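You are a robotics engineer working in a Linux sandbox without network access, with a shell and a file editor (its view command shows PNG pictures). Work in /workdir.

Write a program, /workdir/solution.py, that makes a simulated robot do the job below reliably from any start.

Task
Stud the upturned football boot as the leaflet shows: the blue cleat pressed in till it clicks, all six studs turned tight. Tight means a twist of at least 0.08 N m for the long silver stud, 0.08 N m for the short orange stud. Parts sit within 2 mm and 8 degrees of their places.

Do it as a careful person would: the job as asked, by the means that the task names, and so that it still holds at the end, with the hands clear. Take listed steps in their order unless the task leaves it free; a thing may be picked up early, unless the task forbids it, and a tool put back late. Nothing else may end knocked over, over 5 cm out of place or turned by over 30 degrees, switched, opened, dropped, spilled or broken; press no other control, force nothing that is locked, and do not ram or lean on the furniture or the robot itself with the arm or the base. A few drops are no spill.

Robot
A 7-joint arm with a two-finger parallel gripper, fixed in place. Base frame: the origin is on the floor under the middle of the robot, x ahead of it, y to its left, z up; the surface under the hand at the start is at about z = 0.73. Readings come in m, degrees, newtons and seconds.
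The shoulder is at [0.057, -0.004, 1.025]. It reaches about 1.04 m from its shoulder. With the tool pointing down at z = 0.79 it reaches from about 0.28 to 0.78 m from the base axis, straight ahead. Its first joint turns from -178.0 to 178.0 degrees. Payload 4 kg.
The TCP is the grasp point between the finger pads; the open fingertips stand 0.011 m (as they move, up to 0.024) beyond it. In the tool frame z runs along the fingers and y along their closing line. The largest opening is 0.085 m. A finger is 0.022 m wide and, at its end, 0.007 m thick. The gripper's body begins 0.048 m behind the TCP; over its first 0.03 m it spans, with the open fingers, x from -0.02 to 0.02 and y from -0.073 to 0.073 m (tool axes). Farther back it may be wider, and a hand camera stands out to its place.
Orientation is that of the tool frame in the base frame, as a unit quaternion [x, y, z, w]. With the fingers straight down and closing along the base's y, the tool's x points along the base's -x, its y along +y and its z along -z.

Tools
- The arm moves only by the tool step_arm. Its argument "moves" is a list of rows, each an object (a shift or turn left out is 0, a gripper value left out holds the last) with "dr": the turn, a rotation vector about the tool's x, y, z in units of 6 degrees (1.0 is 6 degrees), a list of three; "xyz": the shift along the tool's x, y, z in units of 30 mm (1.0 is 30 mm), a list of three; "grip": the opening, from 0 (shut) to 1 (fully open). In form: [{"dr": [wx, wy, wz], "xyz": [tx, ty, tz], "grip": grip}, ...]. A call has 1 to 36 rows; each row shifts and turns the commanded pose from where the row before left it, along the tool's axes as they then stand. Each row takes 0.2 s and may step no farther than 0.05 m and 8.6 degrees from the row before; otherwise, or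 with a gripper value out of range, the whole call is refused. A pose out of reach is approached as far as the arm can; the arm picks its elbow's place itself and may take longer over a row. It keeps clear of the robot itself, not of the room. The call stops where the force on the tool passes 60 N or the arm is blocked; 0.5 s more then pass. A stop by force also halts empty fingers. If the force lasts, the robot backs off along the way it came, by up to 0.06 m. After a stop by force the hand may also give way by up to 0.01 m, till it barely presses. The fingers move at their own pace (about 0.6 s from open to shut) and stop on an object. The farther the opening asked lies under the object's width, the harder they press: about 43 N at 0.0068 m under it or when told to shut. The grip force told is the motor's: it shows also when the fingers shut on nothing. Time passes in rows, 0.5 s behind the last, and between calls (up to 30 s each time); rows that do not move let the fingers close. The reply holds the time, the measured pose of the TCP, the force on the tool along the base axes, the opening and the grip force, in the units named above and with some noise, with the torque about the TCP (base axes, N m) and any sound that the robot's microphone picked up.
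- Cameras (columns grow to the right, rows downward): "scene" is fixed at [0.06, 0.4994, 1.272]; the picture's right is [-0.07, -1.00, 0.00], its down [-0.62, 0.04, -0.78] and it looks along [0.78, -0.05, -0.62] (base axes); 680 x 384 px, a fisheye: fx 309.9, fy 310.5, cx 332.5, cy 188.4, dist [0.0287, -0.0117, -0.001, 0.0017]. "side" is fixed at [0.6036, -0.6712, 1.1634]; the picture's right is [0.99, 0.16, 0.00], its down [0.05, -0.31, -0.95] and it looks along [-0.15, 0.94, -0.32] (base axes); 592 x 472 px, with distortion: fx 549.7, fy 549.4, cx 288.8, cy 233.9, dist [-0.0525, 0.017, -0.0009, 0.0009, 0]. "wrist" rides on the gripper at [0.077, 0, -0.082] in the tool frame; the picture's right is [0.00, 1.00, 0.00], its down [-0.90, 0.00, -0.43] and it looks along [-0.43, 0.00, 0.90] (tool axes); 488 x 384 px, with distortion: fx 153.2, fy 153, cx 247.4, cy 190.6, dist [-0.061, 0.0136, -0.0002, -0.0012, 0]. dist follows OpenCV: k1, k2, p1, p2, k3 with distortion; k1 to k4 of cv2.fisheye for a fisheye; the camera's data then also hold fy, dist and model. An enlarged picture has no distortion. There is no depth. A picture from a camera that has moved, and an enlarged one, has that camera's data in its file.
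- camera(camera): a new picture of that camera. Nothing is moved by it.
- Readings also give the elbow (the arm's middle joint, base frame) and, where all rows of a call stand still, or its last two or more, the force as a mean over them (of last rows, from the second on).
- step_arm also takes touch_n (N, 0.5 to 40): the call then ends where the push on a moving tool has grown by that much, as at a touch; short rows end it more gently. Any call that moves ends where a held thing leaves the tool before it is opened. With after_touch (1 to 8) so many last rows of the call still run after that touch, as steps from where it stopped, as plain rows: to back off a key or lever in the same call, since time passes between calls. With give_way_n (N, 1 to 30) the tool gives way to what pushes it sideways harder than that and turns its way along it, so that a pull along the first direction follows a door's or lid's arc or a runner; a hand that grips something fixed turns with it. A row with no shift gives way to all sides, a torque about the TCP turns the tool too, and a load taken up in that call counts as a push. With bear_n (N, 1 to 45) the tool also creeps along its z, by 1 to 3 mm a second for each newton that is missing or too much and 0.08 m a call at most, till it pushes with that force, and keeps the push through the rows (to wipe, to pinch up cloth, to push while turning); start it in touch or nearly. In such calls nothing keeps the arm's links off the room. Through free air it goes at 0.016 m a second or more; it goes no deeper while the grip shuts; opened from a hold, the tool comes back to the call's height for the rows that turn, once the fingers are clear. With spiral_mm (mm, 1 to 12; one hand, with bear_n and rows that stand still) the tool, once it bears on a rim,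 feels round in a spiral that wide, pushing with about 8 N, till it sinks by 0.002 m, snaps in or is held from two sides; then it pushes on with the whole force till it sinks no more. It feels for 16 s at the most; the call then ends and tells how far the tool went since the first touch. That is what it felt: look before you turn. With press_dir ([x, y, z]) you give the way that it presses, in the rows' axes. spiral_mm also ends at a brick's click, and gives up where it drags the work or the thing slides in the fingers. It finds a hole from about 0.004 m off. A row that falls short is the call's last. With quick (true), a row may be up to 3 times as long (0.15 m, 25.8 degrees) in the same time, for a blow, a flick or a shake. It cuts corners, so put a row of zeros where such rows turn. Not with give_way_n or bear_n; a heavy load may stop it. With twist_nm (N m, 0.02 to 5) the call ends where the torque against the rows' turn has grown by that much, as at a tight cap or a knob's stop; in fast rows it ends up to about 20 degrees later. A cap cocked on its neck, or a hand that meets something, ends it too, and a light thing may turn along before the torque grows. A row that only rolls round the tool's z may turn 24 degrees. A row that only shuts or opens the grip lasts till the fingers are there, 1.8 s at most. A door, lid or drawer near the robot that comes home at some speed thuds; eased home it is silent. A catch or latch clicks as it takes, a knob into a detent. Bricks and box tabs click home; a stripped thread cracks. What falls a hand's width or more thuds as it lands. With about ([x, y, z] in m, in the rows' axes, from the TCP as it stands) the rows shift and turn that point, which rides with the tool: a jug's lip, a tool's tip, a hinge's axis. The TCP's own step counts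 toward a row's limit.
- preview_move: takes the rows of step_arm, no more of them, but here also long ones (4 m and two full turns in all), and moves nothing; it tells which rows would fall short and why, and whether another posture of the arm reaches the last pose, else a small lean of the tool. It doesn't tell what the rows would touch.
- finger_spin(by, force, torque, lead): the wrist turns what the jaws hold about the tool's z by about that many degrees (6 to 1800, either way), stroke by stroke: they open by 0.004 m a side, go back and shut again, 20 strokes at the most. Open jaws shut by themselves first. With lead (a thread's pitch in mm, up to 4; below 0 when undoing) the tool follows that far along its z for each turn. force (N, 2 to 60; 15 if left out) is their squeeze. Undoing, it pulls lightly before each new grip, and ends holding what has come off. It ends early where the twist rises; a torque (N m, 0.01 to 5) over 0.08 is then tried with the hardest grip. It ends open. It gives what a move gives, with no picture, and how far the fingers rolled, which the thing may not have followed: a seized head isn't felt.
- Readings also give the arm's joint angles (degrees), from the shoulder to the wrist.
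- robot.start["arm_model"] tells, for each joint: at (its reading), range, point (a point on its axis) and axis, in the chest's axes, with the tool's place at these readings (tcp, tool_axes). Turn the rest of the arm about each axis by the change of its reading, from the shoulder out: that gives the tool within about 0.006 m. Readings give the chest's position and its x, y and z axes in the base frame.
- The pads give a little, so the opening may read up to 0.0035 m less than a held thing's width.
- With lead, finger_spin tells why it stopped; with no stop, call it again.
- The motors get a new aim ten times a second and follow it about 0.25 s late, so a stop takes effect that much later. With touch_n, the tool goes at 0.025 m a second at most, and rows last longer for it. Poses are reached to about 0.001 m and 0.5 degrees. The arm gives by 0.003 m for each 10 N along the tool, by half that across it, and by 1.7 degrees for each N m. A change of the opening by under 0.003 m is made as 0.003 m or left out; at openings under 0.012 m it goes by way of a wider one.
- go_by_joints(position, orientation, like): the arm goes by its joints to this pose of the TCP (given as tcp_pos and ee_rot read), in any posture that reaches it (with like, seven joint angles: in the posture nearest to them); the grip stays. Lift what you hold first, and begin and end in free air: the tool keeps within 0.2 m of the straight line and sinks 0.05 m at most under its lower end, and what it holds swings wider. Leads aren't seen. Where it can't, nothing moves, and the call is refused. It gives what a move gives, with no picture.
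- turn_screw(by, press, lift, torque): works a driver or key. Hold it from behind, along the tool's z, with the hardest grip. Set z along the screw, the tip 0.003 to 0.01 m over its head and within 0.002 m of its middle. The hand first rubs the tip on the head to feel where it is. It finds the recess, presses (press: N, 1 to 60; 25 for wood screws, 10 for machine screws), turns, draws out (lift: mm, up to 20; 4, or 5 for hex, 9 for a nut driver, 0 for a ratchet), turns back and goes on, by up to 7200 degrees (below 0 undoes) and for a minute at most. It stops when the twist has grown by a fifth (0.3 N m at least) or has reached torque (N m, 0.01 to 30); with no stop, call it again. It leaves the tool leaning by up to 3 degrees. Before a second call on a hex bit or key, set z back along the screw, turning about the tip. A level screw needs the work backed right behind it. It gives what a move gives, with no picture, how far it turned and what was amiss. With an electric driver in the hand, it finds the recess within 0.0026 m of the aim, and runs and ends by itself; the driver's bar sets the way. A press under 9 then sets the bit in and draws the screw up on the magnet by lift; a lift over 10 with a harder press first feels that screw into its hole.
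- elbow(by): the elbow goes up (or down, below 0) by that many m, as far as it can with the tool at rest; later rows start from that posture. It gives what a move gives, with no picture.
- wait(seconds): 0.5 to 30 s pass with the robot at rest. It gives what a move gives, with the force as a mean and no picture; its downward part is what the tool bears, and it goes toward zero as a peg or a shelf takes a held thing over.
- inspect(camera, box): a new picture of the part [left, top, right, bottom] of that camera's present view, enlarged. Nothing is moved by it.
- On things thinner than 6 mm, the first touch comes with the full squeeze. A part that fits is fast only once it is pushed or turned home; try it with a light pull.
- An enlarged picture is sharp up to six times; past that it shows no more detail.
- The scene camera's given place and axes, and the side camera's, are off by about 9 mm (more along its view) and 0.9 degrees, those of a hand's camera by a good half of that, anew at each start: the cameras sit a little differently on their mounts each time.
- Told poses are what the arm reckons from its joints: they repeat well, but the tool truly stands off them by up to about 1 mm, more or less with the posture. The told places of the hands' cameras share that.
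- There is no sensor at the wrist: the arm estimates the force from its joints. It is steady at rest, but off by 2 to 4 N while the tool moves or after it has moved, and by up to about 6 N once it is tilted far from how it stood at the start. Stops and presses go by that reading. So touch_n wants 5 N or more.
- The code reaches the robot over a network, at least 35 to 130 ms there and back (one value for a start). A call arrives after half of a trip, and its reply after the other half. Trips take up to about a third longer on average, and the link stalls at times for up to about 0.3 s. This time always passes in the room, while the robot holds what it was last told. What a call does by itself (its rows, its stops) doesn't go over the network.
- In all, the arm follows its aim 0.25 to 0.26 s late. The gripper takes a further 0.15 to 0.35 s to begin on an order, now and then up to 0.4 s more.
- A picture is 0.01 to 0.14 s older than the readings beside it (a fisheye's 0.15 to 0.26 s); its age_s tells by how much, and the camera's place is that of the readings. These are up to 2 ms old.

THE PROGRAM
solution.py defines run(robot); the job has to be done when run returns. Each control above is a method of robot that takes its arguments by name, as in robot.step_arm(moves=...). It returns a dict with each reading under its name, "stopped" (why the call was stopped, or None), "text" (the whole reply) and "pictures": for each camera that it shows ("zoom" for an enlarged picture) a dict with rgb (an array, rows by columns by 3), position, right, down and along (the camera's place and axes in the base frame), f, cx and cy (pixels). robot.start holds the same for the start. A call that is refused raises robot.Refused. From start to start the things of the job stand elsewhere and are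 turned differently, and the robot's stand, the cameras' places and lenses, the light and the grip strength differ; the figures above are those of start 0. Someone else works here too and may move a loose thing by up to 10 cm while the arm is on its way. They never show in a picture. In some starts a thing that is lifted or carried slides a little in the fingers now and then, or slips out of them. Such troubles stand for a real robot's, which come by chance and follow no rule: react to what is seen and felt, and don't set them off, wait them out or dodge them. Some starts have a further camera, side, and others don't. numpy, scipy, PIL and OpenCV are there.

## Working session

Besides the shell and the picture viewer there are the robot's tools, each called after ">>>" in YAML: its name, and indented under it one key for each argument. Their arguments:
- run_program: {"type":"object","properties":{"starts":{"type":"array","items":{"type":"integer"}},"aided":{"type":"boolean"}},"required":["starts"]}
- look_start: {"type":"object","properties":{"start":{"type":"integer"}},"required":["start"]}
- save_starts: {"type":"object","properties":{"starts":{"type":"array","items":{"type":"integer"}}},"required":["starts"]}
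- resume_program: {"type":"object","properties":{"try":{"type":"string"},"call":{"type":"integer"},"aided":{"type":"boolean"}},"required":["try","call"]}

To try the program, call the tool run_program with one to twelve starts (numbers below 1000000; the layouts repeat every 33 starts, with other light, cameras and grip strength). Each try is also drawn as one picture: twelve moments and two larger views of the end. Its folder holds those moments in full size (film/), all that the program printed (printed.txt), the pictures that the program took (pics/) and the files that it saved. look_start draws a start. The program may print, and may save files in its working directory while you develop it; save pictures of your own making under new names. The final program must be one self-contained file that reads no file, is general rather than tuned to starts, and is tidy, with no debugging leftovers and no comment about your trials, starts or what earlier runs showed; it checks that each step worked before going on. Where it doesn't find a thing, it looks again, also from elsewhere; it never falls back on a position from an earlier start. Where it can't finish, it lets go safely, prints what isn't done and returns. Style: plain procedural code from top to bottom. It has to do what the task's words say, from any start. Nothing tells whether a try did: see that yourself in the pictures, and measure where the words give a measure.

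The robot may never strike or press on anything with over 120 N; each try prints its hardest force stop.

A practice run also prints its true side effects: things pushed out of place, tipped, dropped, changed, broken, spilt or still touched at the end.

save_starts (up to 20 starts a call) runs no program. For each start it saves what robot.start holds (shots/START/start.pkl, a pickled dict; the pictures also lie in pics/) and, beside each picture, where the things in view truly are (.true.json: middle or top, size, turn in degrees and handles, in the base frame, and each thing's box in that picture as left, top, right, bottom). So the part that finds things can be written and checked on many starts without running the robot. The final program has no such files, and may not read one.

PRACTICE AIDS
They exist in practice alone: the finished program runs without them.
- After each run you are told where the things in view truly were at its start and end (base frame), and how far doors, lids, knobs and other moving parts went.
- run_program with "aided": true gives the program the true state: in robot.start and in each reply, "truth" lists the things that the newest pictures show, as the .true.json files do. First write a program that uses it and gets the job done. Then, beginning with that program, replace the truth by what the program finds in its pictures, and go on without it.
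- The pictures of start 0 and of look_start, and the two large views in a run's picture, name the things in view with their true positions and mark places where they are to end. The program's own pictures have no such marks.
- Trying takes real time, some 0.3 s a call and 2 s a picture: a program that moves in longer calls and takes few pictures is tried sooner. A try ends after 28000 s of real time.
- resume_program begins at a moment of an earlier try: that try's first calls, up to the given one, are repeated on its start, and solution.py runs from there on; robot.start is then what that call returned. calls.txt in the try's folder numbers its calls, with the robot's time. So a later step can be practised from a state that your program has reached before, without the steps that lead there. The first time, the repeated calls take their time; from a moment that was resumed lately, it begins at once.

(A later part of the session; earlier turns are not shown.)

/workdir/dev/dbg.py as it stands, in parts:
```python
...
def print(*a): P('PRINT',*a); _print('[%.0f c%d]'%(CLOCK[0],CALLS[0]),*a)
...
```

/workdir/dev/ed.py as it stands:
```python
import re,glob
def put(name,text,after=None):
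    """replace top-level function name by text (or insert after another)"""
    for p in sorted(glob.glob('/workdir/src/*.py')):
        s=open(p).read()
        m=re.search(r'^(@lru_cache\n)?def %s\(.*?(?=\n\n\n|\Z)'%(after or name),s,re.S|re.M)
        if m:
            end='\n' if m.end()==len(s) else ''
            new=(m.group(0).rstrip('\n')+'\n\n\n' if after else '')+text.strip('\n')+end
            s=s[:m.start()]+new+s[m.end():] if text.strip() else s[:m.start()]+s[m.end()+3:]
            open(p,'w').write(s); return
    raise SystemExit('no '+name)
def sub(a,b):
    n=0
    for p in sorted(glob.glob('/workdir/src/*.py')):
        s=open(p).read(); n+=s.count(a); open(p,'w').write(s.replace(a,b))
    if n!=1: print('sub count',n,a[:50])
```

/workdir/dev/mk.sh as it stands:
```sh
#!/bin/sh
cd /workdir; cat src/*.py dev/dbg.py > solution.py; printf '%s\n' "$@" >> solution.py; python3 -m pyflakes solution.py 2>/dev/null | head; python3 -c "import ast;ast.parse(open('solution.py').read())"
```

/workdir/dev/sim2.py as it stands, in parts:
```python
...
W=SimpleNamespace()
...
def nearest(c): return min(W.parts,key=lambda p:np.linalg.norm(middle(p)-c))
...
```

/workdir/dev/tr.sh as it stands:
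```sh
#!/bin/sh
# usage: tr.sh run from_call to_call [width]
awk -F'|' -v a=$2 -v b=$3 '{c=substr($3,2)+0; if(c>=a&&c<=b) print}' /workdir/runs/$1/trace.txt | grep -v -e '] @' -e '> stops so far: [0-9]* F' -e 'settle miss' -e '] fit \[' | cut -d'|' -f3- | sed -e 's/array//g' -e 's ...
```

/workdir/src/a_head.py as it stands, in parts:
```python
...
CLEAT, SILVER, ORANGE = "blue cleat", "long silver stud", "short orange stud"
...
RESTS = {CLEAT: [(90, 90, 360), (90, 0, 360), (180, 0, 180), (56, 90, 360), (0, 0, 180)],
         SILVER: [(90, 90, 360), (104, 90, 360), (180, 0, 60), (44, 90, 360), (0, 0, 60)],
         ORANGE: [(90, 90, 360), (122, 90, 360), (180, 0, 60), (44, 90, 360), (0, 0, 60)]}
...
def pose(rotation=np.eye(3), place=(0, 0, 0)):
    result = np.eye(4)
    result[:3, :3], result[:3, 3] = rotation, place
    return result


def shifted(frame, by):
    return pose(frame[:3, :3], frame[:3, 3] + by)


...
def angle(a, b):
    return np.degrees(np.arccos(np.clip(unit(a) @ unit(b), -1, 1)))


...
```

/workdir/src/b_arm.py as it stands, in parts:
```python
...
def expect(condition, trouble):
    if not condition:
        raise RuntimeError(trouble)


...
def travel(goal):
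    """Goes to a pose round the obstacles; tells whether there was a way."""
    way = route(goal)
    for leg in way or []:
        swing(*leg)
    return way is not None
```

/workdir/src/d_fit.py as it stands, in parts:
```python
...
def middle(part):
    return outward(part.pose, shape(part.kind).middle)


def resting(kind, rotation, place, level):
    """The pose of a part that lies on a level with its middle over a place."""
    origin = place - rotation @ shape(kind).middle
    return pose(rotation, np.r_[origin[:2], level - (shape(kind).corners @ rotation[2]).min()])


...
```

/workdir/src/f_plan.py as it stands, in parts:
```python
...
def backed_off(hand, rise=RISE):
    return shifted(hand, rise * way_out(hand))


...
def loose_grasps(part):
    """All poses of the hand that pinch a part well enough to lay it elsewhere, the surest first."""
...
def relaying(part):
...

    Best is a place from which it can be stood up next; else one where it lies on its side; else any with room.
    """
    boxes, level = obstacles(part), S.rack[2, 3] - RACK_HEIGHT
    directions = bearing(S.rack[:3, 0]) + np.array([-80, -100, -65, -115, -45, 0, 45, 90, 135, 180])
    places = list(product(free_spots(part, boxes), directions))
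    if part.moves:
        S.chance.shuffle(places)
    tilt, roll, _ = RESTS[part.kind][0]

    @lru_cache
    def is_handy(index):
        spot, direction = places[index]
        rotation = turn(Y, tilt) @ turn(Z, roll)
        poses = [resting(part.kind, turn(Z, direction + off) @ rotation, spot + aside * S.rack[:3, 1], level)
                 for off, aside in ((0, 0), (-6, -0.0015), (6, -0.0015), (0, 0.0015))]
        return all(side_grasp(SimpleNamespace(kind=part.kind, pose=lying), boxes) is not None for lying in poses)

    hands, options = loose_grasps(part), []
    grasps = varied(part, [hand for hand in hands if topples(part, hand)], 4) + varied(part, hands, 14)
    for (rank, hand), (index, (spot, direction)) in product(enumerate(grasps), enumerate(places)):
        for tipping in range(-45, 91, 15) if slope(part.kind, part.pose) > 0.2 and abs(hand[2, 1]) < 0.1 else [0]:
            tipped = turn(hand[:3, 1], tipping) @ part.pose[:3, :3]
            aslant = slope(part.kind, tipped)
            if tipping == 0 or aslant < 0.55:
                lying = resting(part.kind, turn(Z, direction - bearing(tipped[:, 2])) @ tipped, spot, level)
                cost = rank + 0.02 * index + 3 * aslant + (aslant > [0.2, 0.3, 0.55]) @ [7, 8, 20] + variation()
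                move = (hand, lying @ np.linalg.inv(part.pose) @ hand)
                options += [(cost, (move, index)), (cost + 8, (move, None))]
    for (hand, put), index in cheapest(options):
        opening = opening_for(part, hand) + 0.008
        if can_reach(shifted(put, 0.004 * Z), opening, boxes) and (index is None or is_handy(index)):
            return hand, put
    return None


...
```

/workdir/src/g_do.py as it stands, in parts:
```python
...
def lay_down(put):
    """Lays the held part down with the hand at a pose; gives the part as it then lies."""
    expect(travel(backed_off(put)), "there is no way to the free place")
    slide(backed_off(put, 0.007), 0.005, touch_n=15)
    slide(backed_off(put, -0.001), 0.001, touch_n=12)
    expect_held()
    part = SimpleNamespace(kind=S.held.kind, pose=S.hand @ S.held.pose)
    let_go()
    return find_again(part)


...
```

>>> run_program:
  starts: [155,157,158,159,160,161,162,164,165,166,167,168]
  aided: true

```text
start 155: the program ran to its end; ended at 960 s after 607 calls; force stops 0; side effects: none; picture: runs/056_start155/film.png
truly, at the start (base frame, m): blue centre cleat middle [0.642, -0.083, 0.736], turned 127.0 degrees; long silver stud middle [0.437, 0.163, 0.738], turned -20.0 degrees; long silver stud middle [0.334, 0.135, 0.738], turned 111.0 degrees; short orange stud middle [0.447, 0.11, 0.738], turned -153.0 degrees; short orange stud middle [0.58, -0.176, 0.738], turned 110.0 degrees; short orange stud middle [0.593, -0.056, 0.738], turned 52.0 degrees; short orange stud middle [0.526, -0.103, 0.738], turned 171.0 degrees; boot leaflet middle [0.297, 0.383, 0.863], turned -46.0 degrees
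truly, at the end (base frame, m): blue centre cleat middle [0.62, 0.078, 0.866], turned 135.0 degrees; long silver stud middle [0.499, 0.17, 0.874], turned 105.0 degrees; long silver stud middle [0.529, 0.201, 0.874], turned 125.0 degrees; short orange stud middle [0.579, 0.081, 0.872], turned 105.0 degrees; short orange stud middle [0.62, 0.122, 0.872], turned 175.0 degrees; short orange stud middle [0.66, 0.069, 0.872], turned 126.0 degrees; short orange stud middle [0.627, 0.036, 0.872], turned 105.0 degrees; black heel tip middle [0.701, -0.162, 0.745], turned 45.0 degrees; black heel tip middle [0.747, -0.115, 0.745], turned 45.0 degrees
[960 c607] The cleat is in and the studs are tight.
end t=960 real=1062 calls=607 views=187 fitted=7

start 157: the program ran to its end; ended at 1045 s after 615 calls; force stops 0; side effects: none; picture: runs/056_start157/film.png
truly, at the start (base frame, m): blue centre cleat middle [0.721, -0.008, 0.736], turned 65.0 degrees; long silver stud middle [0.652, 0.115, 0.738], turned 101.0 degrees; long silver stud middle [0.598, 0.041, 0.738], turned -101.0 degrees; short orange stud middle [0.6, 0.143, 0.738], turned 134.0 degrees; short orange stud middle [0.441, 0.286, 0.738], turned 80.0 degrees; short orange stud middle [0.417, 0.234, 0.738], turned 65.0 degrees; short orange stud middle [0.57, 0.159, 0.738], turned 117.0 degrees; boot leaflet middle [0.428, 0.494, 0.863], turned -44.0 degrees
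truly, at the end (base frame, m): blue centre cleat middle [0.727, 0.184, 0.866], turned 135.0 degrees; long silver stud middle [0.636, 0.307, 0.874], turned 165.0 degrees; long silver stud middle [0.605, 0.277, 0.874], turned 72.0 degrees; short orange stud middle [0.685, 0.187, 0.872], turned 105.0 degrees; short orange stud middle [0.766, 0.175, 0.872], turned 170.0 degrees; short orange stud middle [0.726, 0.228, 0.872], turned 165.0 degrees; short orange stud middle [0.733, 0.142, 0.872], turned 155.0 degrees; black heel tip middle [0.807, -0.056, 0.745], turned 45.0 degrees; black heel tip middle [0.853, -0.009, 0.745], turned 45.0 degrees
[1045 c615] The cleat is in and the studs are tight.
end t=1045 real=1114 calls=615 views=156 fitted=7

start 158: the program ran to its end; ended at 1137 s after 675 calls; force stops 0; side effects: none; picture: runs/056_start158/film.png
truly, at the start (base frame, m): blue centre cleat middle [0.654, -0.017, 0.736], turned 176.0 degrees; long silver stud middle [0.468, 0.038, 0.738], turned 121.0 degrees; long silver stud middle [0.526, 0.086, 0.738], turned 69.0 degrees; short orange stud middle [0.583, 0.048, 0.738], turned -148.0 degrees; short orange stud middle [0.396, 0.125, 0.738], turned 84.0 degrees; short orange stud middle [0.369, 0.17, 0.738], turned 104.0 degrees; short orange stud middle [0.623, -0.135, 0.738], turned -29.0 degrees; boot leaflet middle [0.387, 0.384, 0.863], turned -50.0 degrees
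truly, at the end (base frame, m): blue centre cleat middle [0.691, 0.078, 0.866], turned 135.0 degrees; long silver stud middle [0.57, 0.17, 0.874], turned 80.0 degrees; long silver stud middle [0.6, 0.201, 0.874], turned 151.0 degrees; short orange stud middle [0.649, 0.081, 0.872], turned 105.0 degrees; short orange stud middle [0.697, 0.036, 0.872], turned 105.0 degrees; short orange stud middle [0.69, 0.122, 0.872], turned 175.0 degrees; short orange stud middle [0.731, 0.069, 0.872], turned 70.0 degrees; black heel tip middle [0.771, -0.162, 0.745], turned 45.0 degrees; black heel tip middle [0.818, -0.115, 0.745], turned 45.0 degrees; worn heel tip middle [0.863, -0.237, 0.87], turned 45.0 degrees
[584 c357] Setback: the short orange stud is not where it was seen.
[1137 c675] The cleat is in and the studs are tight.
end t=1137 real=1209 calls=675 views=196 fitted=7

start 159: the program ran to its end; ended at 1089 s after 668 calls; force stops 0; side effects: none; picture: runs/056_start159/film.png
truly, at the start (base frame, m): blue centre cleat middle [0.09, -0.654, 0.736], turned -125.0 degrees; long silver stud middle [0.391, -0.444, 0.738], turned -57.0 degrees; long silver stud middle [0.491, -0.476, 0.738], turned 137.0 degrees; short orange stud middle [0.377, -0.563, 0.738], turned 73.0 degrees; short orange stud middle [0.297, -0.546, 0.738], turned -168.0 degrees; short orange stud middle [0.338, -0.456, 0.738], turned 74.0 degrees; short orange stud middle [0.33, -0.523, 0.738], turned -41.0 degrees
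truly, at the end (base frame, m): blue centre cleat middle [0.217, -0.644, 0.866], turned 0.0 degrees; long silver stud middle [0.368, -0.666, 0.874], turned 35.0 degrees; long silver stud middle [0.368, -0.623, 0.874], turned -30.0 degrees; short orange stud middle [0.249, -0.675, 0.872], turned 3.0 degrees; short orange stud middle [0.182, -0.618, 0.872], turned -130.0 degrees; short orange stud middle [0.248, -0.617, 0.872], turned 55.0 degrees; short orange stud middle [0.182, -0.665, 0.872], turned -5.0 degrees; black heel tip middle [-0.01, -0.531, 0.745], turned -90.0 degrees; black heel tip middle [-0.01, -0.597, 0.745], turned -90.0 degrees
[191 c141] Setback: the long silver stud cannot be stood up as it sits in the fingers.
[534 c350] Setback: the short orange stud has slid too far in the fingers.
[1089 c668] The cleat is in and the studs are tight.
end t=1089 real=1208 calls=668 views=193 fitted=7

start 160: the program ran to its end; ended at 932 s after 612 calls; force stops 0; side effects: none; picture: runs/056_start160/film.png
truly, at the start (base frame, m): blue centre cleat middle [0.47, -0.405, 0.736], turned -33.0 degrees; long silver stud middle [0.351, -0.408, 0.738], turned 141.0 degrees; long silver stud middle [0.461, -0.281, 0.738], turned -152.0 degrees; short orange stud middle [0.449, -0.351, 0.738], turned 157.0 degrees; short orange stud middle [0.338, -0.443, 0.738], turned 103.0 degrees; short orange stud middle [0.348, -0.241, 0.738], turned -175.0 degrees; short orange stud middle [0.431, -0.159, 0.738], turned -142.0 degrees; boot leaflet middle [0.559, 0.01, 0.863], turned -90.0 degrees; yellow sneaker middle [0.51, 0.399, 1.038], turned -180.0 degrees
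truly, at the end (base frame, m): blue centre cleat middle [0.544, -0.433, 0.866], turned 90.0 degrees; long silver stud middle [0.523, -0.282, 0.874], turned 60.0 degrees; long silver stud middle [0.567, -0.282, 0.874], turned 140.0 degrees; short orange stud middle [0.518, -0.468, 0.872], turned 120.0 degrees; short orange stud middle [0.565, -0.468, 0.872], turned 105.0 degrees; short orange stud middle [0.575, -0.401, 0.872], turned 130.0 degrees; short orange stud middle [0.517, -0.402, 0.872], turned 60.0 degrees; black heel tip middle [0.431, -0.66, 0.745], turned 0.0 degrees; black heel tip middle [0.497, -0.66, 0.745], turned 0.0 degrees
[932 c612] The cleat is in and the studs are tight.
end t=932 real=1034 calls=612 views=178 fitted=7

start 161: the program ran to its end; ended at 1038 s after 594 calls; force stops 0; side effects: none; picture: runs/056_start161/film.png
truly, at the start (base frame, m): blue centre cleat middle [0.525, 0.25, 0.736], turned 131.0 degrees; long silver stud middle [0.586, 0.184, 0.738], turned -123.0 degrees; long silver stud middle [0.6, 0.147, 0.738], turned -78.0 degrees; short orange stud middle [0.67, -0.037, 0.738], turned -34.0 degrees; short orange stud middle [0.702, 0.036, 0.738], turned 91.0 degrees; short orange stud middle [0.45, 0.19, 0.738], turned 171.0 degrees; short orange stud middle [0.481, 0.171, 0.739], turned -119.0 degrees; boot leaflet middle [0.414, 0.503, 0.863], turned -46.0 degrees
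truly, at the end (base frame, m): blue centre cleat middle [0.727, 0.184, 0.866], turned 135.0 degrees; long silver stud middle [0.605, 0.277, 0.874], turned 105.0 degrees; long silver stud middle [0.636, 0.307, 0.874], turned 125.0 degrees; short orange stud middle [0.726, 0.228, 0.872], turned 165.0 degrees; short orange stud middle [0.733, 0.142, 0.872], turned 160.0 degrees; short orange stud middle [0.685, 0.187, 0.872], turned 105.0 degrees; short orange stud middle [0.766, 0.175, 0.872], turned 110.0 degrees; black heel tip middle [0.807, -0.056, 0.745], turned 45.0 degrees; black heel tip middle [0.853, -0.009, 0.745], turned 45.0 degrees
[1038 c594] The cleat is in and the studs are tight.
end t=1038 real=1067 calls=594 views=133 fitted=7

start 162: the program ran to its end; ended at 1023 s after 614 calls; force stops 0; side effects: none; picture: runs/056_start162/film.png
truly, at the start (base frame, m): blue centre cleat middle [0.487, 0.137, 0.736], turned 105.0 degrees; long silver stud middle [0.645, 0.019, 0.738], turned -31.0 degrees; long silver stud middle [0.602, 0.066, 0.738], turned -127.0 degrees; short orange stud middle [0.345, 0.2, 0.738], turned 96.0 degrees; short orange stud middle [0.624, -0.098, 0.738], turned 52.0 degrees; short orange stud middle [0.392, 0.178, 0.738], turned 157.0 degrees; short orange stud middle [0.592, 0.024, 0.738], turned -167.0 degrees; boot leaflet middle [0.336, 0.437, 0.863], turned -45.0 degrees
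truly, at the end (base frame, m): blue centre cleat middle [0.656, 0.114, 0.866], turned 135.0 degrees; long silver stud middle [0.565, 0.236, 0.874], turned 125.0 degrees; long silver stud middle [0.534, 0.206, 0.874], turned 105.0 degrees; short orange stud middle [0.655, 0.158, 0.872], turned 175.0 degrees; short orange stud middle [0.614, 0.117, 0.872], turned 105.0 degrees; short orange stud middle [0.695, 0.104, 0.872], turned 125.0 degrees; short orange stud middle [0.662, 0.071, 0.872], turned 105.0 degrees; black heel tip middle [0.736, -0.127, 0.745], turned 45.0 degrees; black heel tip middle [0.783, -0.08, 0.745], turned 45.0 degrees
[1023 c614] The cleat is in and the studs are tight.
end t=1023 real=1137 calls=614 views=160 fitted=7

start 164: the program ran to its end; ended at 1205 s after 667 calls; force stops 0; side effects: none; picture: runs/056_start164/film.png
truly, at the start (base frame, m): blue centre cleat middle [0.431, -0.537, 0.736], turned -122.0 degrees; long silver stud middle [0.425, -0.577, 0.738], turned -128.0 degrees; long silver stud middle [0.361, -0.54, 0.738], turned -144.0 degrees; short orange stud middle [0.246, -0.576, 0.738], turned -124.0 degrees; short orange stud middle [0.187, -0.564, 0.738], turned 35.0 degrees; short orange stud middle [0.45, -0.499, 0.738], turned 156.0 degrees; short orange stud middle [0.273, -0.576, 0.738], turned -133.0 degrees
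truly, at the end (base frame, m): blue centre cleat middle [0.217, -0.644, 0.866], turned 0.0 degrees; long silver stud middle [0.368, -0.624, 0.874], turned 30.0 degrees; long silver stud middle [0.368, -0.667, 0.874], turned -10.0 degrees; short orange stud middle [0.182, -0.665, 0.872], turned -4.0 degrees; short orange stud middle [0.248, -0.675, 0.872], turned 5.0 degrees; short orange stud middle [0.248, -0.617, 0.872], turned -5.0 degrees; short orange stud middle [0.182, -0.618, 0.872], turned 170.0 degrees; black heel tip middle [-0.01, -0.531, 0.745], turned -90.0 degrees; black heel tip middle [-0.01, -0.597, 0.745], turned -90.0 degrees; worn heel tip middle [-0.128, -0.543, 0.87], turned -90.0 degrees
[1205 c667] The cleat is in and the studs are tight.
end t=1205 real=1366 calls=667 views=172 fitted=7

start 165: the program ran to its end; ended at 1129 s after 651 calls; force stops 0; side effects: none; picture: runs/056_start165/film.png
truly, at the start (base frame, m): blue centre cleat middle [0.533, 0.033, 0.736], turned 62.0 degrees; long silver stud middle [0.364, 0.071, 0.738], turned -160.0 degrees; long silver stud middle [0.605, -0.027, 0.738], turned -90.0 degrees; short orange stud middle [0.4, 0.115, 0.738], turned 12.0 degrees; short orange stud middle [0.668, -0.071, 0.738], turned 13.0 degrees; short orange stud middle [0.575, 0.019, 0.74], turned -156.0 degrees; short orange stud middle [0.512, 0.072, 0.738], turned 119.0 degrees; boot leaflet middle [0.334, 0.368, 0.863], turned -45.0 degrees
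truly, at the end (base frame, m): blue centre cleat middle [0.656, 0.043, 0.866], turned 135.0 degrees; long silver stud middle [0.565, 0.166, 0.874], turned -174.0 degrees; long silver stud middle [0.534, 0.135, 0.874], turned 104.0 degrees; short orange stud middle [0.662, 0.0, 0.872], turned 105.0 degrees; short orange stud middle [0.695, 0.034, 0.872], turned 70.0 degrees; short orange stud middle [0.655, 0.087, 0.872], turned -179.0 degrees; short orange stud middle [0.614, 0.046, 0.872], turned 105.0 degrees; black heel tip middle [0.736, -0.197, 0.745], turned 45.0 degrees; black heel tip middle [0.783, -0.151, 0.745], turned 45.0 degrees; worn heel tip middle [0.828, -0.273, 0.87], turned 45.0 degrees
[1129 c651] The cleat is in and the studs are tight.
end t=1129 real=1259 calls=651 views=159 fitted=7

start 166: the program ran to its end; ended at 937 s after 593 calls; force stops 0; side effects: none; picture: runs/056_start166/film.png
truly, at the start (base frame, m): blue centre cleat middle [0.664, -0.043, 0.736], turned -74.0 degrees; long silver stud middle [0.281, 0.218, 0.738], turned -111.0 degrees; long silver stud middle [0.33, 0.185, 0.738], turned -166.0 degrees; short orange stud middle [0.471, 0.175, 0.738], turned 99.0 degrees; short orange stud middle [0.601, -0.073, 0.738], turned -20.0 degrees; short orange stud middle [0.364, 0.117, 0.738], turned 151.0 degrees; short orange stud middle [0.599, 0.031, 0.738], turned -13.0 degrees; black heel tip middle [0.701, -0.091, 0.745], turned 45.0 degrees; worn heel tip middle [0.792, -0.167, 0.87], turned 45.0 degrees; black heel tip middle [0.747, -0.045, 0.745], turned 45.0 degrees
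truly, at the end (base frame, m): blue centre cleat middle [0.62, 0.149, 0.866], turned 135.0 degrees; long silver stud middle [0.499, 0.241, 0.874], turned 105.0 degrees; long silver stud middle [0.53, 0.272, 0.874], turned -175.0 degrees; short orange stud middle [0.66, 0.14, 0.872], turned -175.0 degrees; short orange stud middle [0.579, 0.152, 0.872], turned 105.0 degrees; short orange stud middle [0.62, 0.193, 0.872], turned 175.0 degrees; short orange stud middle [0.627, 0.106, 0.872], turned 105.0 degrees; black heel tip middle [0.701, -0.091, 0.745], turned 45.0 degrees; black heel tip middle [0.747, -0.045, 0.745], turned 45.0 degrees; worn heel tip middle [0.792, -0.167, 0.87], turned 45.0 degrees
[936 c593] The cleat is in and the studs are tight.
end t=936 real=991 calls=593 views=172 fitted=7

start 167: the program ran to its end; ended at 1489 s after 832 calls; force stops 0; side effects: none; picture: runs/056_start167/film.png
truly, at the start (base frame, m): blue centre cleat middle [0.527, -0.543, 0.736], turned 95.0 degrees; long silver stud middle [0.459, -0.26, 0.738], turned -129.0 degrees; long silver stud middle [0.529, -0.186, 0.738], turned -59.0 degrees; short orange stud middle [0.526, -0.391, 0.738], turned 8.0 degrees; short orange stud middle [0.487, -0.37, 0.75], turned 99.0 degrees; short orange stud middle [0.552, -0.439, 0.738], turned -55.0 degrees; short orange stud middle [0.577, -0.257, 0.738], turned 56.0 degrees
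truly, at the end (base frame, m): blue centre cleat middle [0.644, -0.383, 0.866], turned 90.0 degrees; long silver stud middle [0.667, -0.232, 0.874], turned 21.0 degrees; long silver stud middle [0.624, -0.232, 0.874], turned 74.0 degrees; short orange stud middle [0.665, -0.418, 0.872], turned 125.0 degrees; short orange stud middle [0.675, -0.351, 0.872], turned 60.0 degrees; short orange stud middle [0.617, -0.352, 0.872], turned 60.0 degrees; short orange stud middle [0.618, -0.418, 0.872], turned -60.0 degrees; black heel tip middle [0.531, -0.61, 0.745], turned 0.0 degrees; black heel tip middle [0.597, -0.61, 0.745], turned 0.0 degrees; worn heel tip middle [0.543, -0.728, 0.87], turned 0.0 degrees
[225 c151] Setback: there is no way to the free place.
[305 c187] Setback: the long silver stud did not stay where it was put.
[864 c464] Setback: no long silver stud could be stood up.
[1489 c832] The cleat is in and the studs are tight.
end t=1489 real=1546 calls=832 views=212 fitted=7

start 168: the program ran to its end; ended at 1068 s after 661 calls; force stops 0; side effects: none; picture: runs/056_start168/film.png
truly, at the start (base frame, m): blue centre cleat middle [0.583, 0.012, 0.736], turned -64.0 degrees; long silver stud middle [0.545, 0.053, 0.738], turned -147.0 degrees; long silver stud middle [0.708, -0.058, 0.738], turned 70.0 degrees; short orange stud middle [0.379, 0.108, 0.738], turned 64.0 degrees; short orange stud middle [0.726, -0.089, 0.738], turned -19.0 degrees; short orange stud middle [0.514, -0.042, 0.738], turned -71.0 degrees; short orange stud middle [0.466, 0.025, 0.738], turned -57.0 degrees
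truly, at the end (base frame, m): blue centre cleat middle [0.691, 0.078, 0.866], turned 135.0 degrees; long silver stud middle [0.57, 0.17, 0.874], turned 105.0 degrees; long silver stud middle [0.6, 0.201, 0.874], turned 135.0 degrees; short orange stud middle [0.69, 0.122, 0.872], turned 175.0 degrees; short orange stud middle [0.731, 0.069, 0.872], turned 70.0 degrees; short orange stud middle [0.649, 0.081, 0.872], turned 105.0 degrees; short orange stud middle [0.697, 0.036, 0.872], turned 105.0 degrees; black heel tip middle [0.771, -0.162, 0.745], turned 45.0 degrees; black heel tip middle [0.818, -0.115, 0.745], turned 45.0 degrees; worn heel tip middle [0.863, -0.237, 0.87], turned 45.0 degrees
[1068 c661] The cleat is in and the studs are tight.
end t=1068 real=1178 calls=661 views=212 fitted=7
```

```bash
cd /workdir && cp dev/final_v1.txt solution.py; sh dev/tr.sh 056_start167 120 560 200 | grep -v "TRUE None\|identify orange\|leaflet" | cut -c1-175 | head -75; sh dev/tr.sh 056_start159 125 142 230 | grep -v "identify"
```

```text
c128|v42] > heard: snap F [-2.0, 2.4, 14.6]
c129|v42] pressed True
c129|v42] work namespace(heading=20, lean=0, stroke=60, seat=([ 0.67, -0.23, 0.86]), turned=None)
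c136|v46] identify silver [-141. 42. -8.] s(-139.8,42.4,-8.0)t90b31/1.02 TRUE ('silver', ([ 0.36, 0.88, -0.12]), 90)
c140|v50] identify silver [-67. -29. -8.] s(-66.7,-27.7,-8.0)t90b-127/0.92 TRUE ('silver', ([ 0.56, 1.38, -0.12]), 92)
c143|v53] survey o(44.3,0.3,4.0)t0b89/1.32 o(113.4,65.0,-8.0)t90b34/1.17 o(-69.1,90.4,-8.0)t90b-21/1.13 o(65.0,38.9,-8.0)t90b97/1.13 s(-139.8,42.4,-8.0)t90b31/1.02 s(-66.7,-27
c143|v53] move relay s(-139.8,42.4,-8.0)t90b31/1.02 (-38, -24, 0) (-135, -24, 0) [-87.57 50.82 -10.03]
c147|v54] identify silver [-140. 42. -8.] s(-139.0,43.4,-8.0)t90b31/1.27 TRUE ('silver', ([ 1.36, 0.09, -0.12]), 90)
c151|v54] pick None w24.8
c151|v54] NO WAY (-135, -24, 0)
c151|v54] PRINT Setback: there is no way to the free place.
c168|v61] identify silver [-67. -29. -8.] s(-66.4,-27.7,-8.0)t90b-127/0.93 TRUE ('silver', ([ 0.56, 1.08, -0.12]), 92)
c169|v62] identify silver [-83. 31. -8.] s(-83.4,31.4,-7.7)t104b1/1.00 TRUE ('silver', ([0.56, 0.38, 0.17]), 104)
c172|v65] survey o(44.5,0.3,4.0)t0b89/1.33 o(113.4,64.9,-8.0)t90b34/1.17 o(65.1,38.8,-8.0)t90b97/1.16 o(-68.9,90.3,-8.0)t90b-21/1.16 s(-83.4,31.4,-7.7)t104b1/1.00 s(-66.4,-27.
c172|v65] move relay s(-83.4,31.4,-7.7)t104b1/1.00 (-89, 0, 0) (-100, -45, 0) [181.04 43.17 -11.17]
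c176|v66] identify silver [-83. 31. -8.] s(-82.2,31.4,-7.7)t104b2/1.17 TRUE ('silver', ([ 0.61, -0.81, 0.17]), 104)
c180|v66] pick None w25.3
c187|v67] identify silver [181. 40. -3.] None TRUE ('silver', None, 104)
c187|v67] PRINT Setback: the long silver stud did not stay where it was put.
c202|v75] identify silver [-67. -29. -8.] s(-66.6,-28.2,-8.0)t90b-127/0.95 TRUE ('silver', ([ 0.06, 1.28, -0.12]), 92)
c204|v77] identify silver [184. 37. -8.] s(180.2,35.7,-7.7)t104b5/1.12 TRUE ('silver', ([1.06, 0.78, 0.17]), 104)
c204|v77] survey o(44.5,-0.2,4.0)t0b89/1.37 o(-69.1,90.1,-8.0)t90b-22/1.17 o(113.5,64.7,-8.0)t90b34/1.13 o(65.1,38.5,-8.0)t90b97/1.12 s(180.2,35.7,-7.7)t104b5/1.12 s(-66.6,-28
c204|v77] move relay s(180.2,35.7,-7.7)t104b5/1.12 (-175, -8, 0) (-90, -23, 0) [180. 39.09 -13.31]
c208|v78] identify silver [180. 36. -8.] s(181.3,34.2,-7.7)t104b5/1.42 TRUE ('silver', ([-0.42, -0.33, 0.17]), 104)
c213|v78] pick None w18.4
c221|v79] identify silver [181. 40. -6.] s(181.4,42.2,-7.7)t104b89/1.34 TRUE ('silver', ([ 0.56, -0.39, 0.17]), 104)
c221|v79] move relay s(-66.6,-28.2,-8.0)t90b-127/0.95 (-87, 0, 0) (-60, 0, 0) [221.87 35.93 -14.5 ]
c226|v80] identify silver [-67. -28. -8.] s(-65.4,-27.7,-8.0)t90b-127/1.31 TRUE ('silver', ([ 0.56, 0.08, -0.12]), 92)
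c230|v80] pick None w22.1
c238|v81] identify silver [220. 40. -7.] s(220.9,40.6,-8.0)t90b-99/1.27 TRUE ('silver', ([ 1.21, 0.16, -0.12]), 90)
c238|v81] move take s(220.9,40.6,-8.0)t90b-99/1.27 (-100, 0, 0) False False
c242|v82] identify silver [221. 41. -8.] s(220.8,40.7,-8.0)t90b-99/1.32 TRUE ('silver', ([ 1.31, 0.26, -0.12]), 90)
c246|v82] pick None w18.4
c248|v83] held w18.4 prior [-3.96 -0. -5.18] a90 fit [-3.96 -0.42 -5.18] a90 1.24 free [-3.89 -0.43 -5.32] a90 1.25 TRUE (([-3.43, 0.09, -5.7 ]), 90, 90)
c255|v84] held w18.4 prior [-3.96 0. -5.18] a90 fit [-3.65 -0.7 -4.93] a90 1.25 free [-3.65 -0.7 -4.93] a90 1.25 TRUE (([-3.3 , -0.63, -5.85]), 0, 0)
c257|v84] touch -4.02 off [0.27 0.41] (75, 90, 0)
c258|v84] in -5.32 off [0.37 0.21]
c262|v85] identify silver [0. 0. 6.] s(-0.3,-0.6,6.5)t0b89/1.10 TRUE ('silver', ([-0.04, -0.85, 0.37]), 0)
c262|v85] move take s(-0.3,-0.6,6.5)t0b89/1.10 (45, 0, 0) False False
c269|v86] identify silver [-0. -1. 6.] s(-1.0,-0.1,6.5)t0b89/1.21 TRUE ('silver', ([ 0.46, -0.15, 0.37]), 0)
c273|v86] pick None w16.1
c277|v87] held w16.1 prior [-0.11 0. -4.47] a0 fit [-0.36 -0.75 -4.65] a0 1.04 free [-0.48 -0.76 -4.58] a1 1.06 TRUE (([-0.64, 0.22, -4.7 ]), 0, 0)
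c278|v88] sole miss [ 0.32 -0.26 0. ]
c284|v88] touch 0.33 off [ 0.29 -0.09] (20, 0, 0)
c285|v88] lift True [1.3, 0.2, 0.9] [-0.72 -0.16 -0.33]
c292|v88] touch -1.10 off [-0.48 -0.65] (20, 0, 0)
c298|v89] standing 51 {'name': 'long silver stud', 'centre': [0.667, -0.232, 0.874], 'size': [0.016, 0.018, 0.025], 'yaw': 21.0, 'tilt': 0, 'foot_top_z': [0.862, 0.887]}
c298|v89] work namespace(heading=60, lean=0, stroke=120, seat=([ 0.62, -0.23, 0.86]), turned=None)
c310|v98] identify silver [183. 46. -8.] s(179.9,42.8,-7.7)t104b90/1.00 TRUE ('silver', ([1.16, 1.18, 0.17]), 104)
c311|v99] survey o(44.4,0.4,4.0)t0b89/1.32 o(113.3,65.1,-8.0)t90b34/1.17 o(65.1,39.0,-8.0)t90b97/1.14 o(-69.0,90.5,-8.0)t90b-22/1.12 s(179.9,42.8,-7.7)t104b90/1.00
c311|v99] move relay s(179.9,42.8,-7.7)t104b90/1.00 (-90, 0, 0) (-180, -15, 0) [179.61 39. -14.69]
c315|v100] identify silver [180. 43. -8.] s(181.1,41.8,-7.7)t104b89/1.30 TRUE ('silver', ([ 0.22, -0.01, 0.17]), 104)
c319|v100] pick None w18.4
c327|v101] identify silver [181. 39. -6.] s(183.1,39.4,-7.7)t104b0/1.52 TRUE ('silver', ([-0.24, -0.04, 0.17]), 104)
c327|v101] move relay s(183.1,39.4,-7.7)t104b0/1.52 (0, 0, 0) (90, 15, 0) [200. 68.61 -14.69]
c332|v102] identify silver [183. 39. -8.] s(182.5,40.3,-7.7)t104b0/1.11 TRUE ('silver', ([0.66, 0.51, 0.17]), 104)
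c336|v102] pick None w18.4
c343|v103] identify silver [200. 69. -6.] s(200.2,71.5,-7.7)t104b89/1.01 TRUE ('silver', ([0.97, 0.98, 0.17]), 104)
c343|v103] move relay s(200.2,71.5,-7.7)t104b89/1.01 (89, 0, 0) (90, 15, 0) [180. 73.61 -14.69]
c347|v104] identify silver [200. 71. -8.] s(200.0,71.2,-7.7)t104b89/1.11 TRUE ('silver', ([0.72, 1.18, 0.17]), 104)
c351|v104] pick None w18.4
c358|v105] identify silver [180. 74. -6.] s(180.4,76.5,-7.7)t104b89/0.93 TRUE ('silver', ([-0.15, 0.79, 0.17]), 104)
c358|v105] move relay s(180.4,76.5,-7.7)t104b89/0.93 (89, 0, 0) (90, 15, 0) [215. 38.61 -14.69]
c362|v106] identify silver [180. 76. -8.] s(180.1,76.4,-7.7)t104b89/1.13 TRUE ('silver', ([-0.2 , 1.09, 0.17]), 104)
c366|v106] pick None w17.9
c373|v107] identify silver [215. 39. -6.] s(215.1,41.6,-7.7)t104b89/1.01 TRUE ('silver', ([0.19, 0.91, 0.17]), 104)
c373|v107] move relay o(113.3,65.1,-8.0)t90b34/1.17 (-65, -8, 0) (-55, -8, 0) [150.4 43.8 -12.97]
c381|v108] pick None w20.5
c388|v109] move relay s(215.1,41.6,-7.7)t104b89/1.01 (90, 0, 0) (45, 15, 0) [219.73 -1.27 -14.69]
c392|v110] identify silver [215. 42. -8.] s(215.0,41.5,-7.7)t104b90/1.11 TRUE ('silver', ([0.04, 1.01, 0.17]), 104)
c396|v110] pick None w18.4
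c403|v111] identify silver [221. -1. -6.] s(221.5,1.5,-7.7)t104b44/0.97 TRUE ('silver', ([1.11, 0.39, 0.17]), 104)
c403|v111] move relay s(221.5,1.5,-7.7)t104b44/0.97 (44, 0, 0) (45, 15, 0) [219.73 3.73 -14.69]
c407|v112] identify silver [221. 2. -8.] s(221.3,1.4,-7.7)t104b44/1.15 TRUE ('silver', ([1. , 0.6 , 0.17]), 104)
c411|v112] pick None w18.4
c125|v64] survey o(-55.3,35.6,-8.0)t90b138/1.04 o(-62.7,-30.8,-8.0)t90b-105/1.01 o(-101.6,76.2,-8.0)t90b-107/0.95 o(-21.7,58.8,-8.0)t90b-167/0.91 s(-116.1,-42.8,-8.0)t90b122/0.84 s(-217.3,-9.6,-7.7)t104b-42/0.63
c125|v64] move take s(-116.1,-42.8,-8.0)t90b122/0.84 (123, 0, 0) False False
c133|v65] pick None w18.4
c135|v66] held w18.4 prior [-3.6 0. -6.33] a90 fit [-3.52 0.26 -6.27] a90 1.09 free [-3.46 0.25 -6.41] a91 1.15 TRUE (([-2.45, 0.96, -6.3 ]), 90, 90)
c141|v67] held w16.0 prior [-3.52 0. -6.27] a90 fit [-3.52 -0.26 -8.47] a90 0.74 free [-3.53 -0.29 -8.96] a95 1.02 TRUE (([-3.1 , 0.55, -9.03]), 5, 0)
c141|v67] PRINT Setback: the long silver stud cannot be stood up as it sits in the fingers.
```

```bash
cd /workdir && sh dev/tr.sh 056_start167 412 580 200 | grep "move\|PRINT" | cut -c1-175 | head -20; cat dev/rs.py | head -20; cat dev/sim2.py
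```

```text
c418|v113] move relay s(222.3,7.0,-7.7)t104b44/0.87 (44, 0, 0) (0, 15, 0) [219.61 4. -14.69]
c433|v115] move relay s(222.6,5.5,-7.7)t104b0/1.24 (0, 0, 0) (45, 15, 0) [219.73 3.73 -14.69]
c448|v117] move relay o(65.1,39.0,-8.0)t90b97/1.14 (-82, 0, 0) (115, 0, 0) [190.13 38.73 -14.5 ]
c464|v119] PRINT Setback: no long silver stud could be stood up.
c495|v137] move relay s(220.9,6.3,-7.7)t104b45/0.89 (45, 0, 0) (-65, 15, 0) [219.84 14.35 -14.69]
c510|v139] move take s(221.1,12.7,-7.7)t104b-65/1.09 (-66, -14, 0) False False
c537|v143] move take s(-1.0,-0.5,6.5)t0b89/1.09 (46, 0, 0) False False
c579|v157] move take o(44.7,0.1,4.0)t0b89/1.34 (40, 25, 0) False False
__name__='x'
exec(open('/workdir/dev/sim.py').read())
def snapat(run,name,call):
    L=pickle.load(open(f'/workdir/runs/{run}/log.pkl','rb')); vars(S).clear(); vars(S).update(L['S']); st,a=L['snaps'][(name,call)]; vars(S).update(st); S.hand_shapes={}; return a
def hp(h): return (round(wrapped(heading_of(h)-bearing(S.rack[:3,0]))),round(np.degrees(np.arctan2(h[2,0],-h[2,2]))),round(np.degrees(np.arcsin(h[2,1]))))
def show(way):
    for h,_,j in [(S.aim,0,S.joints)]+(way or []): print('  ',(inward(S.rack,h[:3,3])/MM).round(),hp(h),j.round())
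# real fetch loop against a simple world; usage: sim2.py "range(..)"
__name__='x'
exec(open('/workdir/dev/sim.py').read())
import copy
W=SimpleNamespace()
def noisy(p,mm):
    F=turned_about(shifted(p.pose,np.r_[W.rnd.normal(0,mm*MM,2),0]),middle(p),Z,W.rnd.normal(0,1))
    return SimpleNamespace(kind=p.kind,pose=F,score=1.2,moves=0)
def level_at(c): return max(f[2,3]+h[2] for f,h,_ in supports()[:3] if (np.abs(inward(f,c)[:2])<h[:2]).all())
def settled(k,F):
    c=outward(F,shape(k).middle)
    if angle(F[:3,2],Z)<10 and np.linalg.norm(rack_holes(k)-F[:3,3],axis=1).min()<.004: return F
    ups=[(turn(Y,t)@turn(Z,r+s))[2] for t,r,_ in RESTS[k][:4] for s in range(0,360,180 if k==CLEAT else 60)]
    up=max(ups,key=lambda u:u@F[2,:3]); w=F[:3,:3]@up
    return resting(k,turn(unit(np.cross(w,Z)),angle(w,Z))@F[:3,:3],c,level_at(c))
def survey(kind):
    grip(.025); watch(outward(S.rack,[0,.03,0]),.27); S.parts=[noisy(p,.6) for p in W.parts]
def look(p,t=6): return None
def nearest(c): return min(W.parts,key=lambda p:np.linalg.norm(middle(p)-c))
def identify(v,c,k,*a): return noisy(nearest(c),.3)
def fit_pose(v,k,g,*a): return noisy(nearest(outward(g[0],shape(k).middle)),.3).pose,1.3
def pick(part):
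    t=nearest(middle(part)); W.parts=[p for p in W.parts if p is not t]; S.parts=[o for o in S.parts if o is not part]
    S.held=SimpleNamespace(kind=part.kind,pose=np.linalg.inv(S.hand)@part.pose); S.width-=.007; go(backed_off(S.aim))
def measure_held(): pass
def feel_in(place): go(holding_at(place,.001))
def let_go():
    W.parts.append(SimpleNamespace(kind=S.held.kind,pose=settled(S.held.kind,S.hand@S.held.pose))); S.held=None; S.width+=.009; go(backed_off(S.hand))
_rake=rake
def rake(part,a,b):
    t=nearest(middle(part)); _rake(part,a,b); t.pose=settled(t.kind,shifted(t.pose,(b-a)[:3,3]/1.1))
_nm=next_move
def next_move(*a):
    r=_nm(*a); W.log+=' NONE' if r is None else ' '+r[0][:2]+':'+desc(r[1])+('e' if r[1].kind==CLEAT and abs(r[1].pose[2,0])>.9 else '')+'~'*(getattr(S,'brush',0)>0)
    return r
def disturb(p,drop):
    rnd=W.rnd; c0=inward(S.rack,middle(p))
    while True:
        c=c0+(rnd.random()*([.06,.03,0]-c0)+rnd.rayleigh(.04)*turn(Z,rnd.uniform(0,360))@X if drop else rnd.uniform(.02,.1)*turn(Z,rnd.uniform(0,360))@X)
        if c[1]<-.055: continue
        c=outward(S.rack,c); tilt,roll,_=RESTS[p.kind][rnd.choice(4,p=[.55,.2,.15,.1] if drop else [.85,.1,.03,.02])]
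        try: F=resting(p.kind,turn(Z,rnd.uniform(0,360))@turn(Y,tilt)@turn(Z,roll),c,level_at(c) if drop else .73)
        except ValueError: continue
        if gaps(outward(F,shape(p.kind).corners),S.boxes[1:]+[box_round(o) for o in W.parts if o is not p]).min()>-1e-5: p.pose=F; return
def make(a):
    s=a%33; setup(s); W.rnd=rnd=np.random.default_rng(a); W.parts=list(rnd.permutation(S.parts))
    S.rack=S.rack@pose(place=np.r_[rnd.normal(0,.0004,2),0]); S.boxes=furniture()
    j=[0,0,2,6][rnd.integers(4)]
    for kind,target in JOBS[:j]:
        i=[p.kind for p in W.parts].index(kind); W.parts.pop(i); S.fitted.append(SimpleNamespace(kind=kind,pose=S.boot@pose(place=target)))
    kind,target=JOBS[j]; own=[p for p in W.parts if p.kind==kind]
    if not own: return None
    mode=rnd.choice(3,p=[.5,.3,.2] if j<6 else [.6,.4,0])
    disturb(own[0] if mode<2 else [p for p in W.parts if p.kind!=kind][0],mode==0)
    W.log='%d L%d m%d'%(a,s,mode); seat=outward(S.boot,target); S.parts=list(W.parts)
    return kind,plan_work(kind,seat) or shift_leaflet() and plan_work(kind,seat)
def job(a,tries=4):
    t0=time.time(); m=make(a)
    if m is None: return '%d skip'%a
    for S.setbacks in range(tries):
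        try:
            if S.setbacks: recover()
            fetch(*m); break
        except RuntimeError as e: W.log+=' [%s]'%e
    else: W.log+=' FAIL '+' '.join(desc(p) for p in W.parts if p.kind==m[0])
    return W.log+' SHIFTED'*S.leaflet_shifted+' %.0fs'%(time.time()-t0)
if len(sys.argv)>1:
    cv2.setNumThreads(1)
    for a in eval(sys.argv[1]):
        try: print(job(a),flush=True)
        except Exception as e: print(a,'CRASH',repr(e),flush=True)
```

```bash
cd /workdir && export OMP_NUM_THREADS=1 && python3 - <<'E'
s=open('dev/sim2.py').read()
s=s.replace("t=nearest(middle(part)); W.parts=[p for p in W.parts if p is not t];","t=nearest(middle(part)); W.dome=t.kind==SILVER and abs(angle(t.pose[:3,2],Z)-104)<3; W.parts=[p for p in W.parts if p is not t];")
s=s.replace("for t,r,_ in RESTS[k][:4] for s","for t,r,_ in RESTS[k][int(getattr(W,'dome',0) and k==SILVER):4] for s")
s=s.replace("    j=[0,0,2,6][rnd.integers(4)]\n","    j=[0,0,2,6][rnd.integers(4)]; W.force=a>=50000; j=2 if W.force else j\n")
s=s.replace("        try: F=resting(p.kind","        if W.force: tilt,roll,_=RESTS[p.kind][1]\n        try: F=resting(p.kind")
open('dev/sim2.py','w').write(s)
E
cat > dev/st2.py <<'E'
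import sys,re
for f in sys.argv[1:]:
    L=[l for l in open(f) if 'skip' not in l]; n=[len(re.findall(r' (ta|re|ra):',l)) for l in L]
    print(f,len(L),'fail',sum('FAIL' in l for l in L),'crash',sum('CRASH' in l for l in L),'moves %.2f'%(sum(n)/len(n)),'>5:',sum(k>5 for k in n),'setbacks',sum(l.count('[') for l in L),'time',sum(int(re.findall(r'(\d+)s$',l.strip()or'0s')[0]) for l in L if 'CRASH' not in l))
E
(timeout 560 python3 dev/sim2.py "range(50000,50066,2)" > /tmp/a1.txt & timeout 560 python3 dev/sim2.py "range(50001,50066,2)" > /tmp/a2.txt; wait); cat /tmp/a1.txt /tmp/a2.txt > /tmp/old.txt; python3 dev/st2.py /tmp/old.txt
```

```text
/tmp/old.txt 66 fail 0 crash 0 moves 3.45 >5: 3 setbacks 4 time 827
```

```bash
cd /workdir && export OMP_NUM_THREADS=1 && python3 - <<'E'
exec(open('/workdir/dev/ed.py').read())
sub("    tilt, roll, _ = RESTS[part.kind][0]\n","    rocks_back = part.kind == SILVER and part.pose[2, 2] < -0.2      # onto its dome, however it is laid down\n    tilt, roll, _ = RESTS[part.kind][int(rocks_back)]\n")
sub("(cost + 8, (move, None))","(cost + 8 + 20 * part.moves, (move, None))")
sub('expect(travel(backed_off(put)), "there is no way to the free place")','expect(travel(backed_off(shifted(put, 0.004 * Z))), "there is no way to the free place")')
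sub("(aslant > [0.2, 0.3, 0.55]) @ [7, 8, 20]","(aslant > [0.2, 0.3, 0.55]) @ fines")
sub("    hands, options = loose_grasps(part), []\n","    hands, options, fines = loose_grasps(part), [], [2, 13, 20] if rocks_back else [7, 8, 20]\n")
E
awk 'length>120' src/*.py
(timeout 560 python3 dev/sim2.py "range(50000,50066,2)" > /tmp/a1.txt & timeout 560 python3 dev/sim2.py "range(50001,50066,2)" > /tmp/a2.txt; wait); cat /tmp/a1.txt /tmp/a2.txt > /tmp/new.txt; python3 dev/st2.py /tmp/old.txt /tmp/new.txt; awk 'gsub(/ (ta|re|ra):/,"&")>5 || /FAIL|CRASH/' /tmp/new.txt | cut -c1-420
```

```text
/tmp/old.txt 66 fail 0 crash 0 moves 3.45 >5: 3 setbacks 4 time 827
/tmp/new.txt 66 fail 0 crash 0 moves 2.61 >5: 0 setbacks 0 time 598
```

```bash
cd /workdir && export OMP_NUM_THREADS=1 && (nohup python3 dev/sim2.py "range(2000,2200,2)" > /tmp/b1.txt 2>&1 & nohup python3 dev/sim2.py "range(2001,2200,2)" > /tmp/b2.txt 2>&1 &) ; sh dev/mk.sh "ATTEMPTS=7" "short()"
```

```text
(no output)
```

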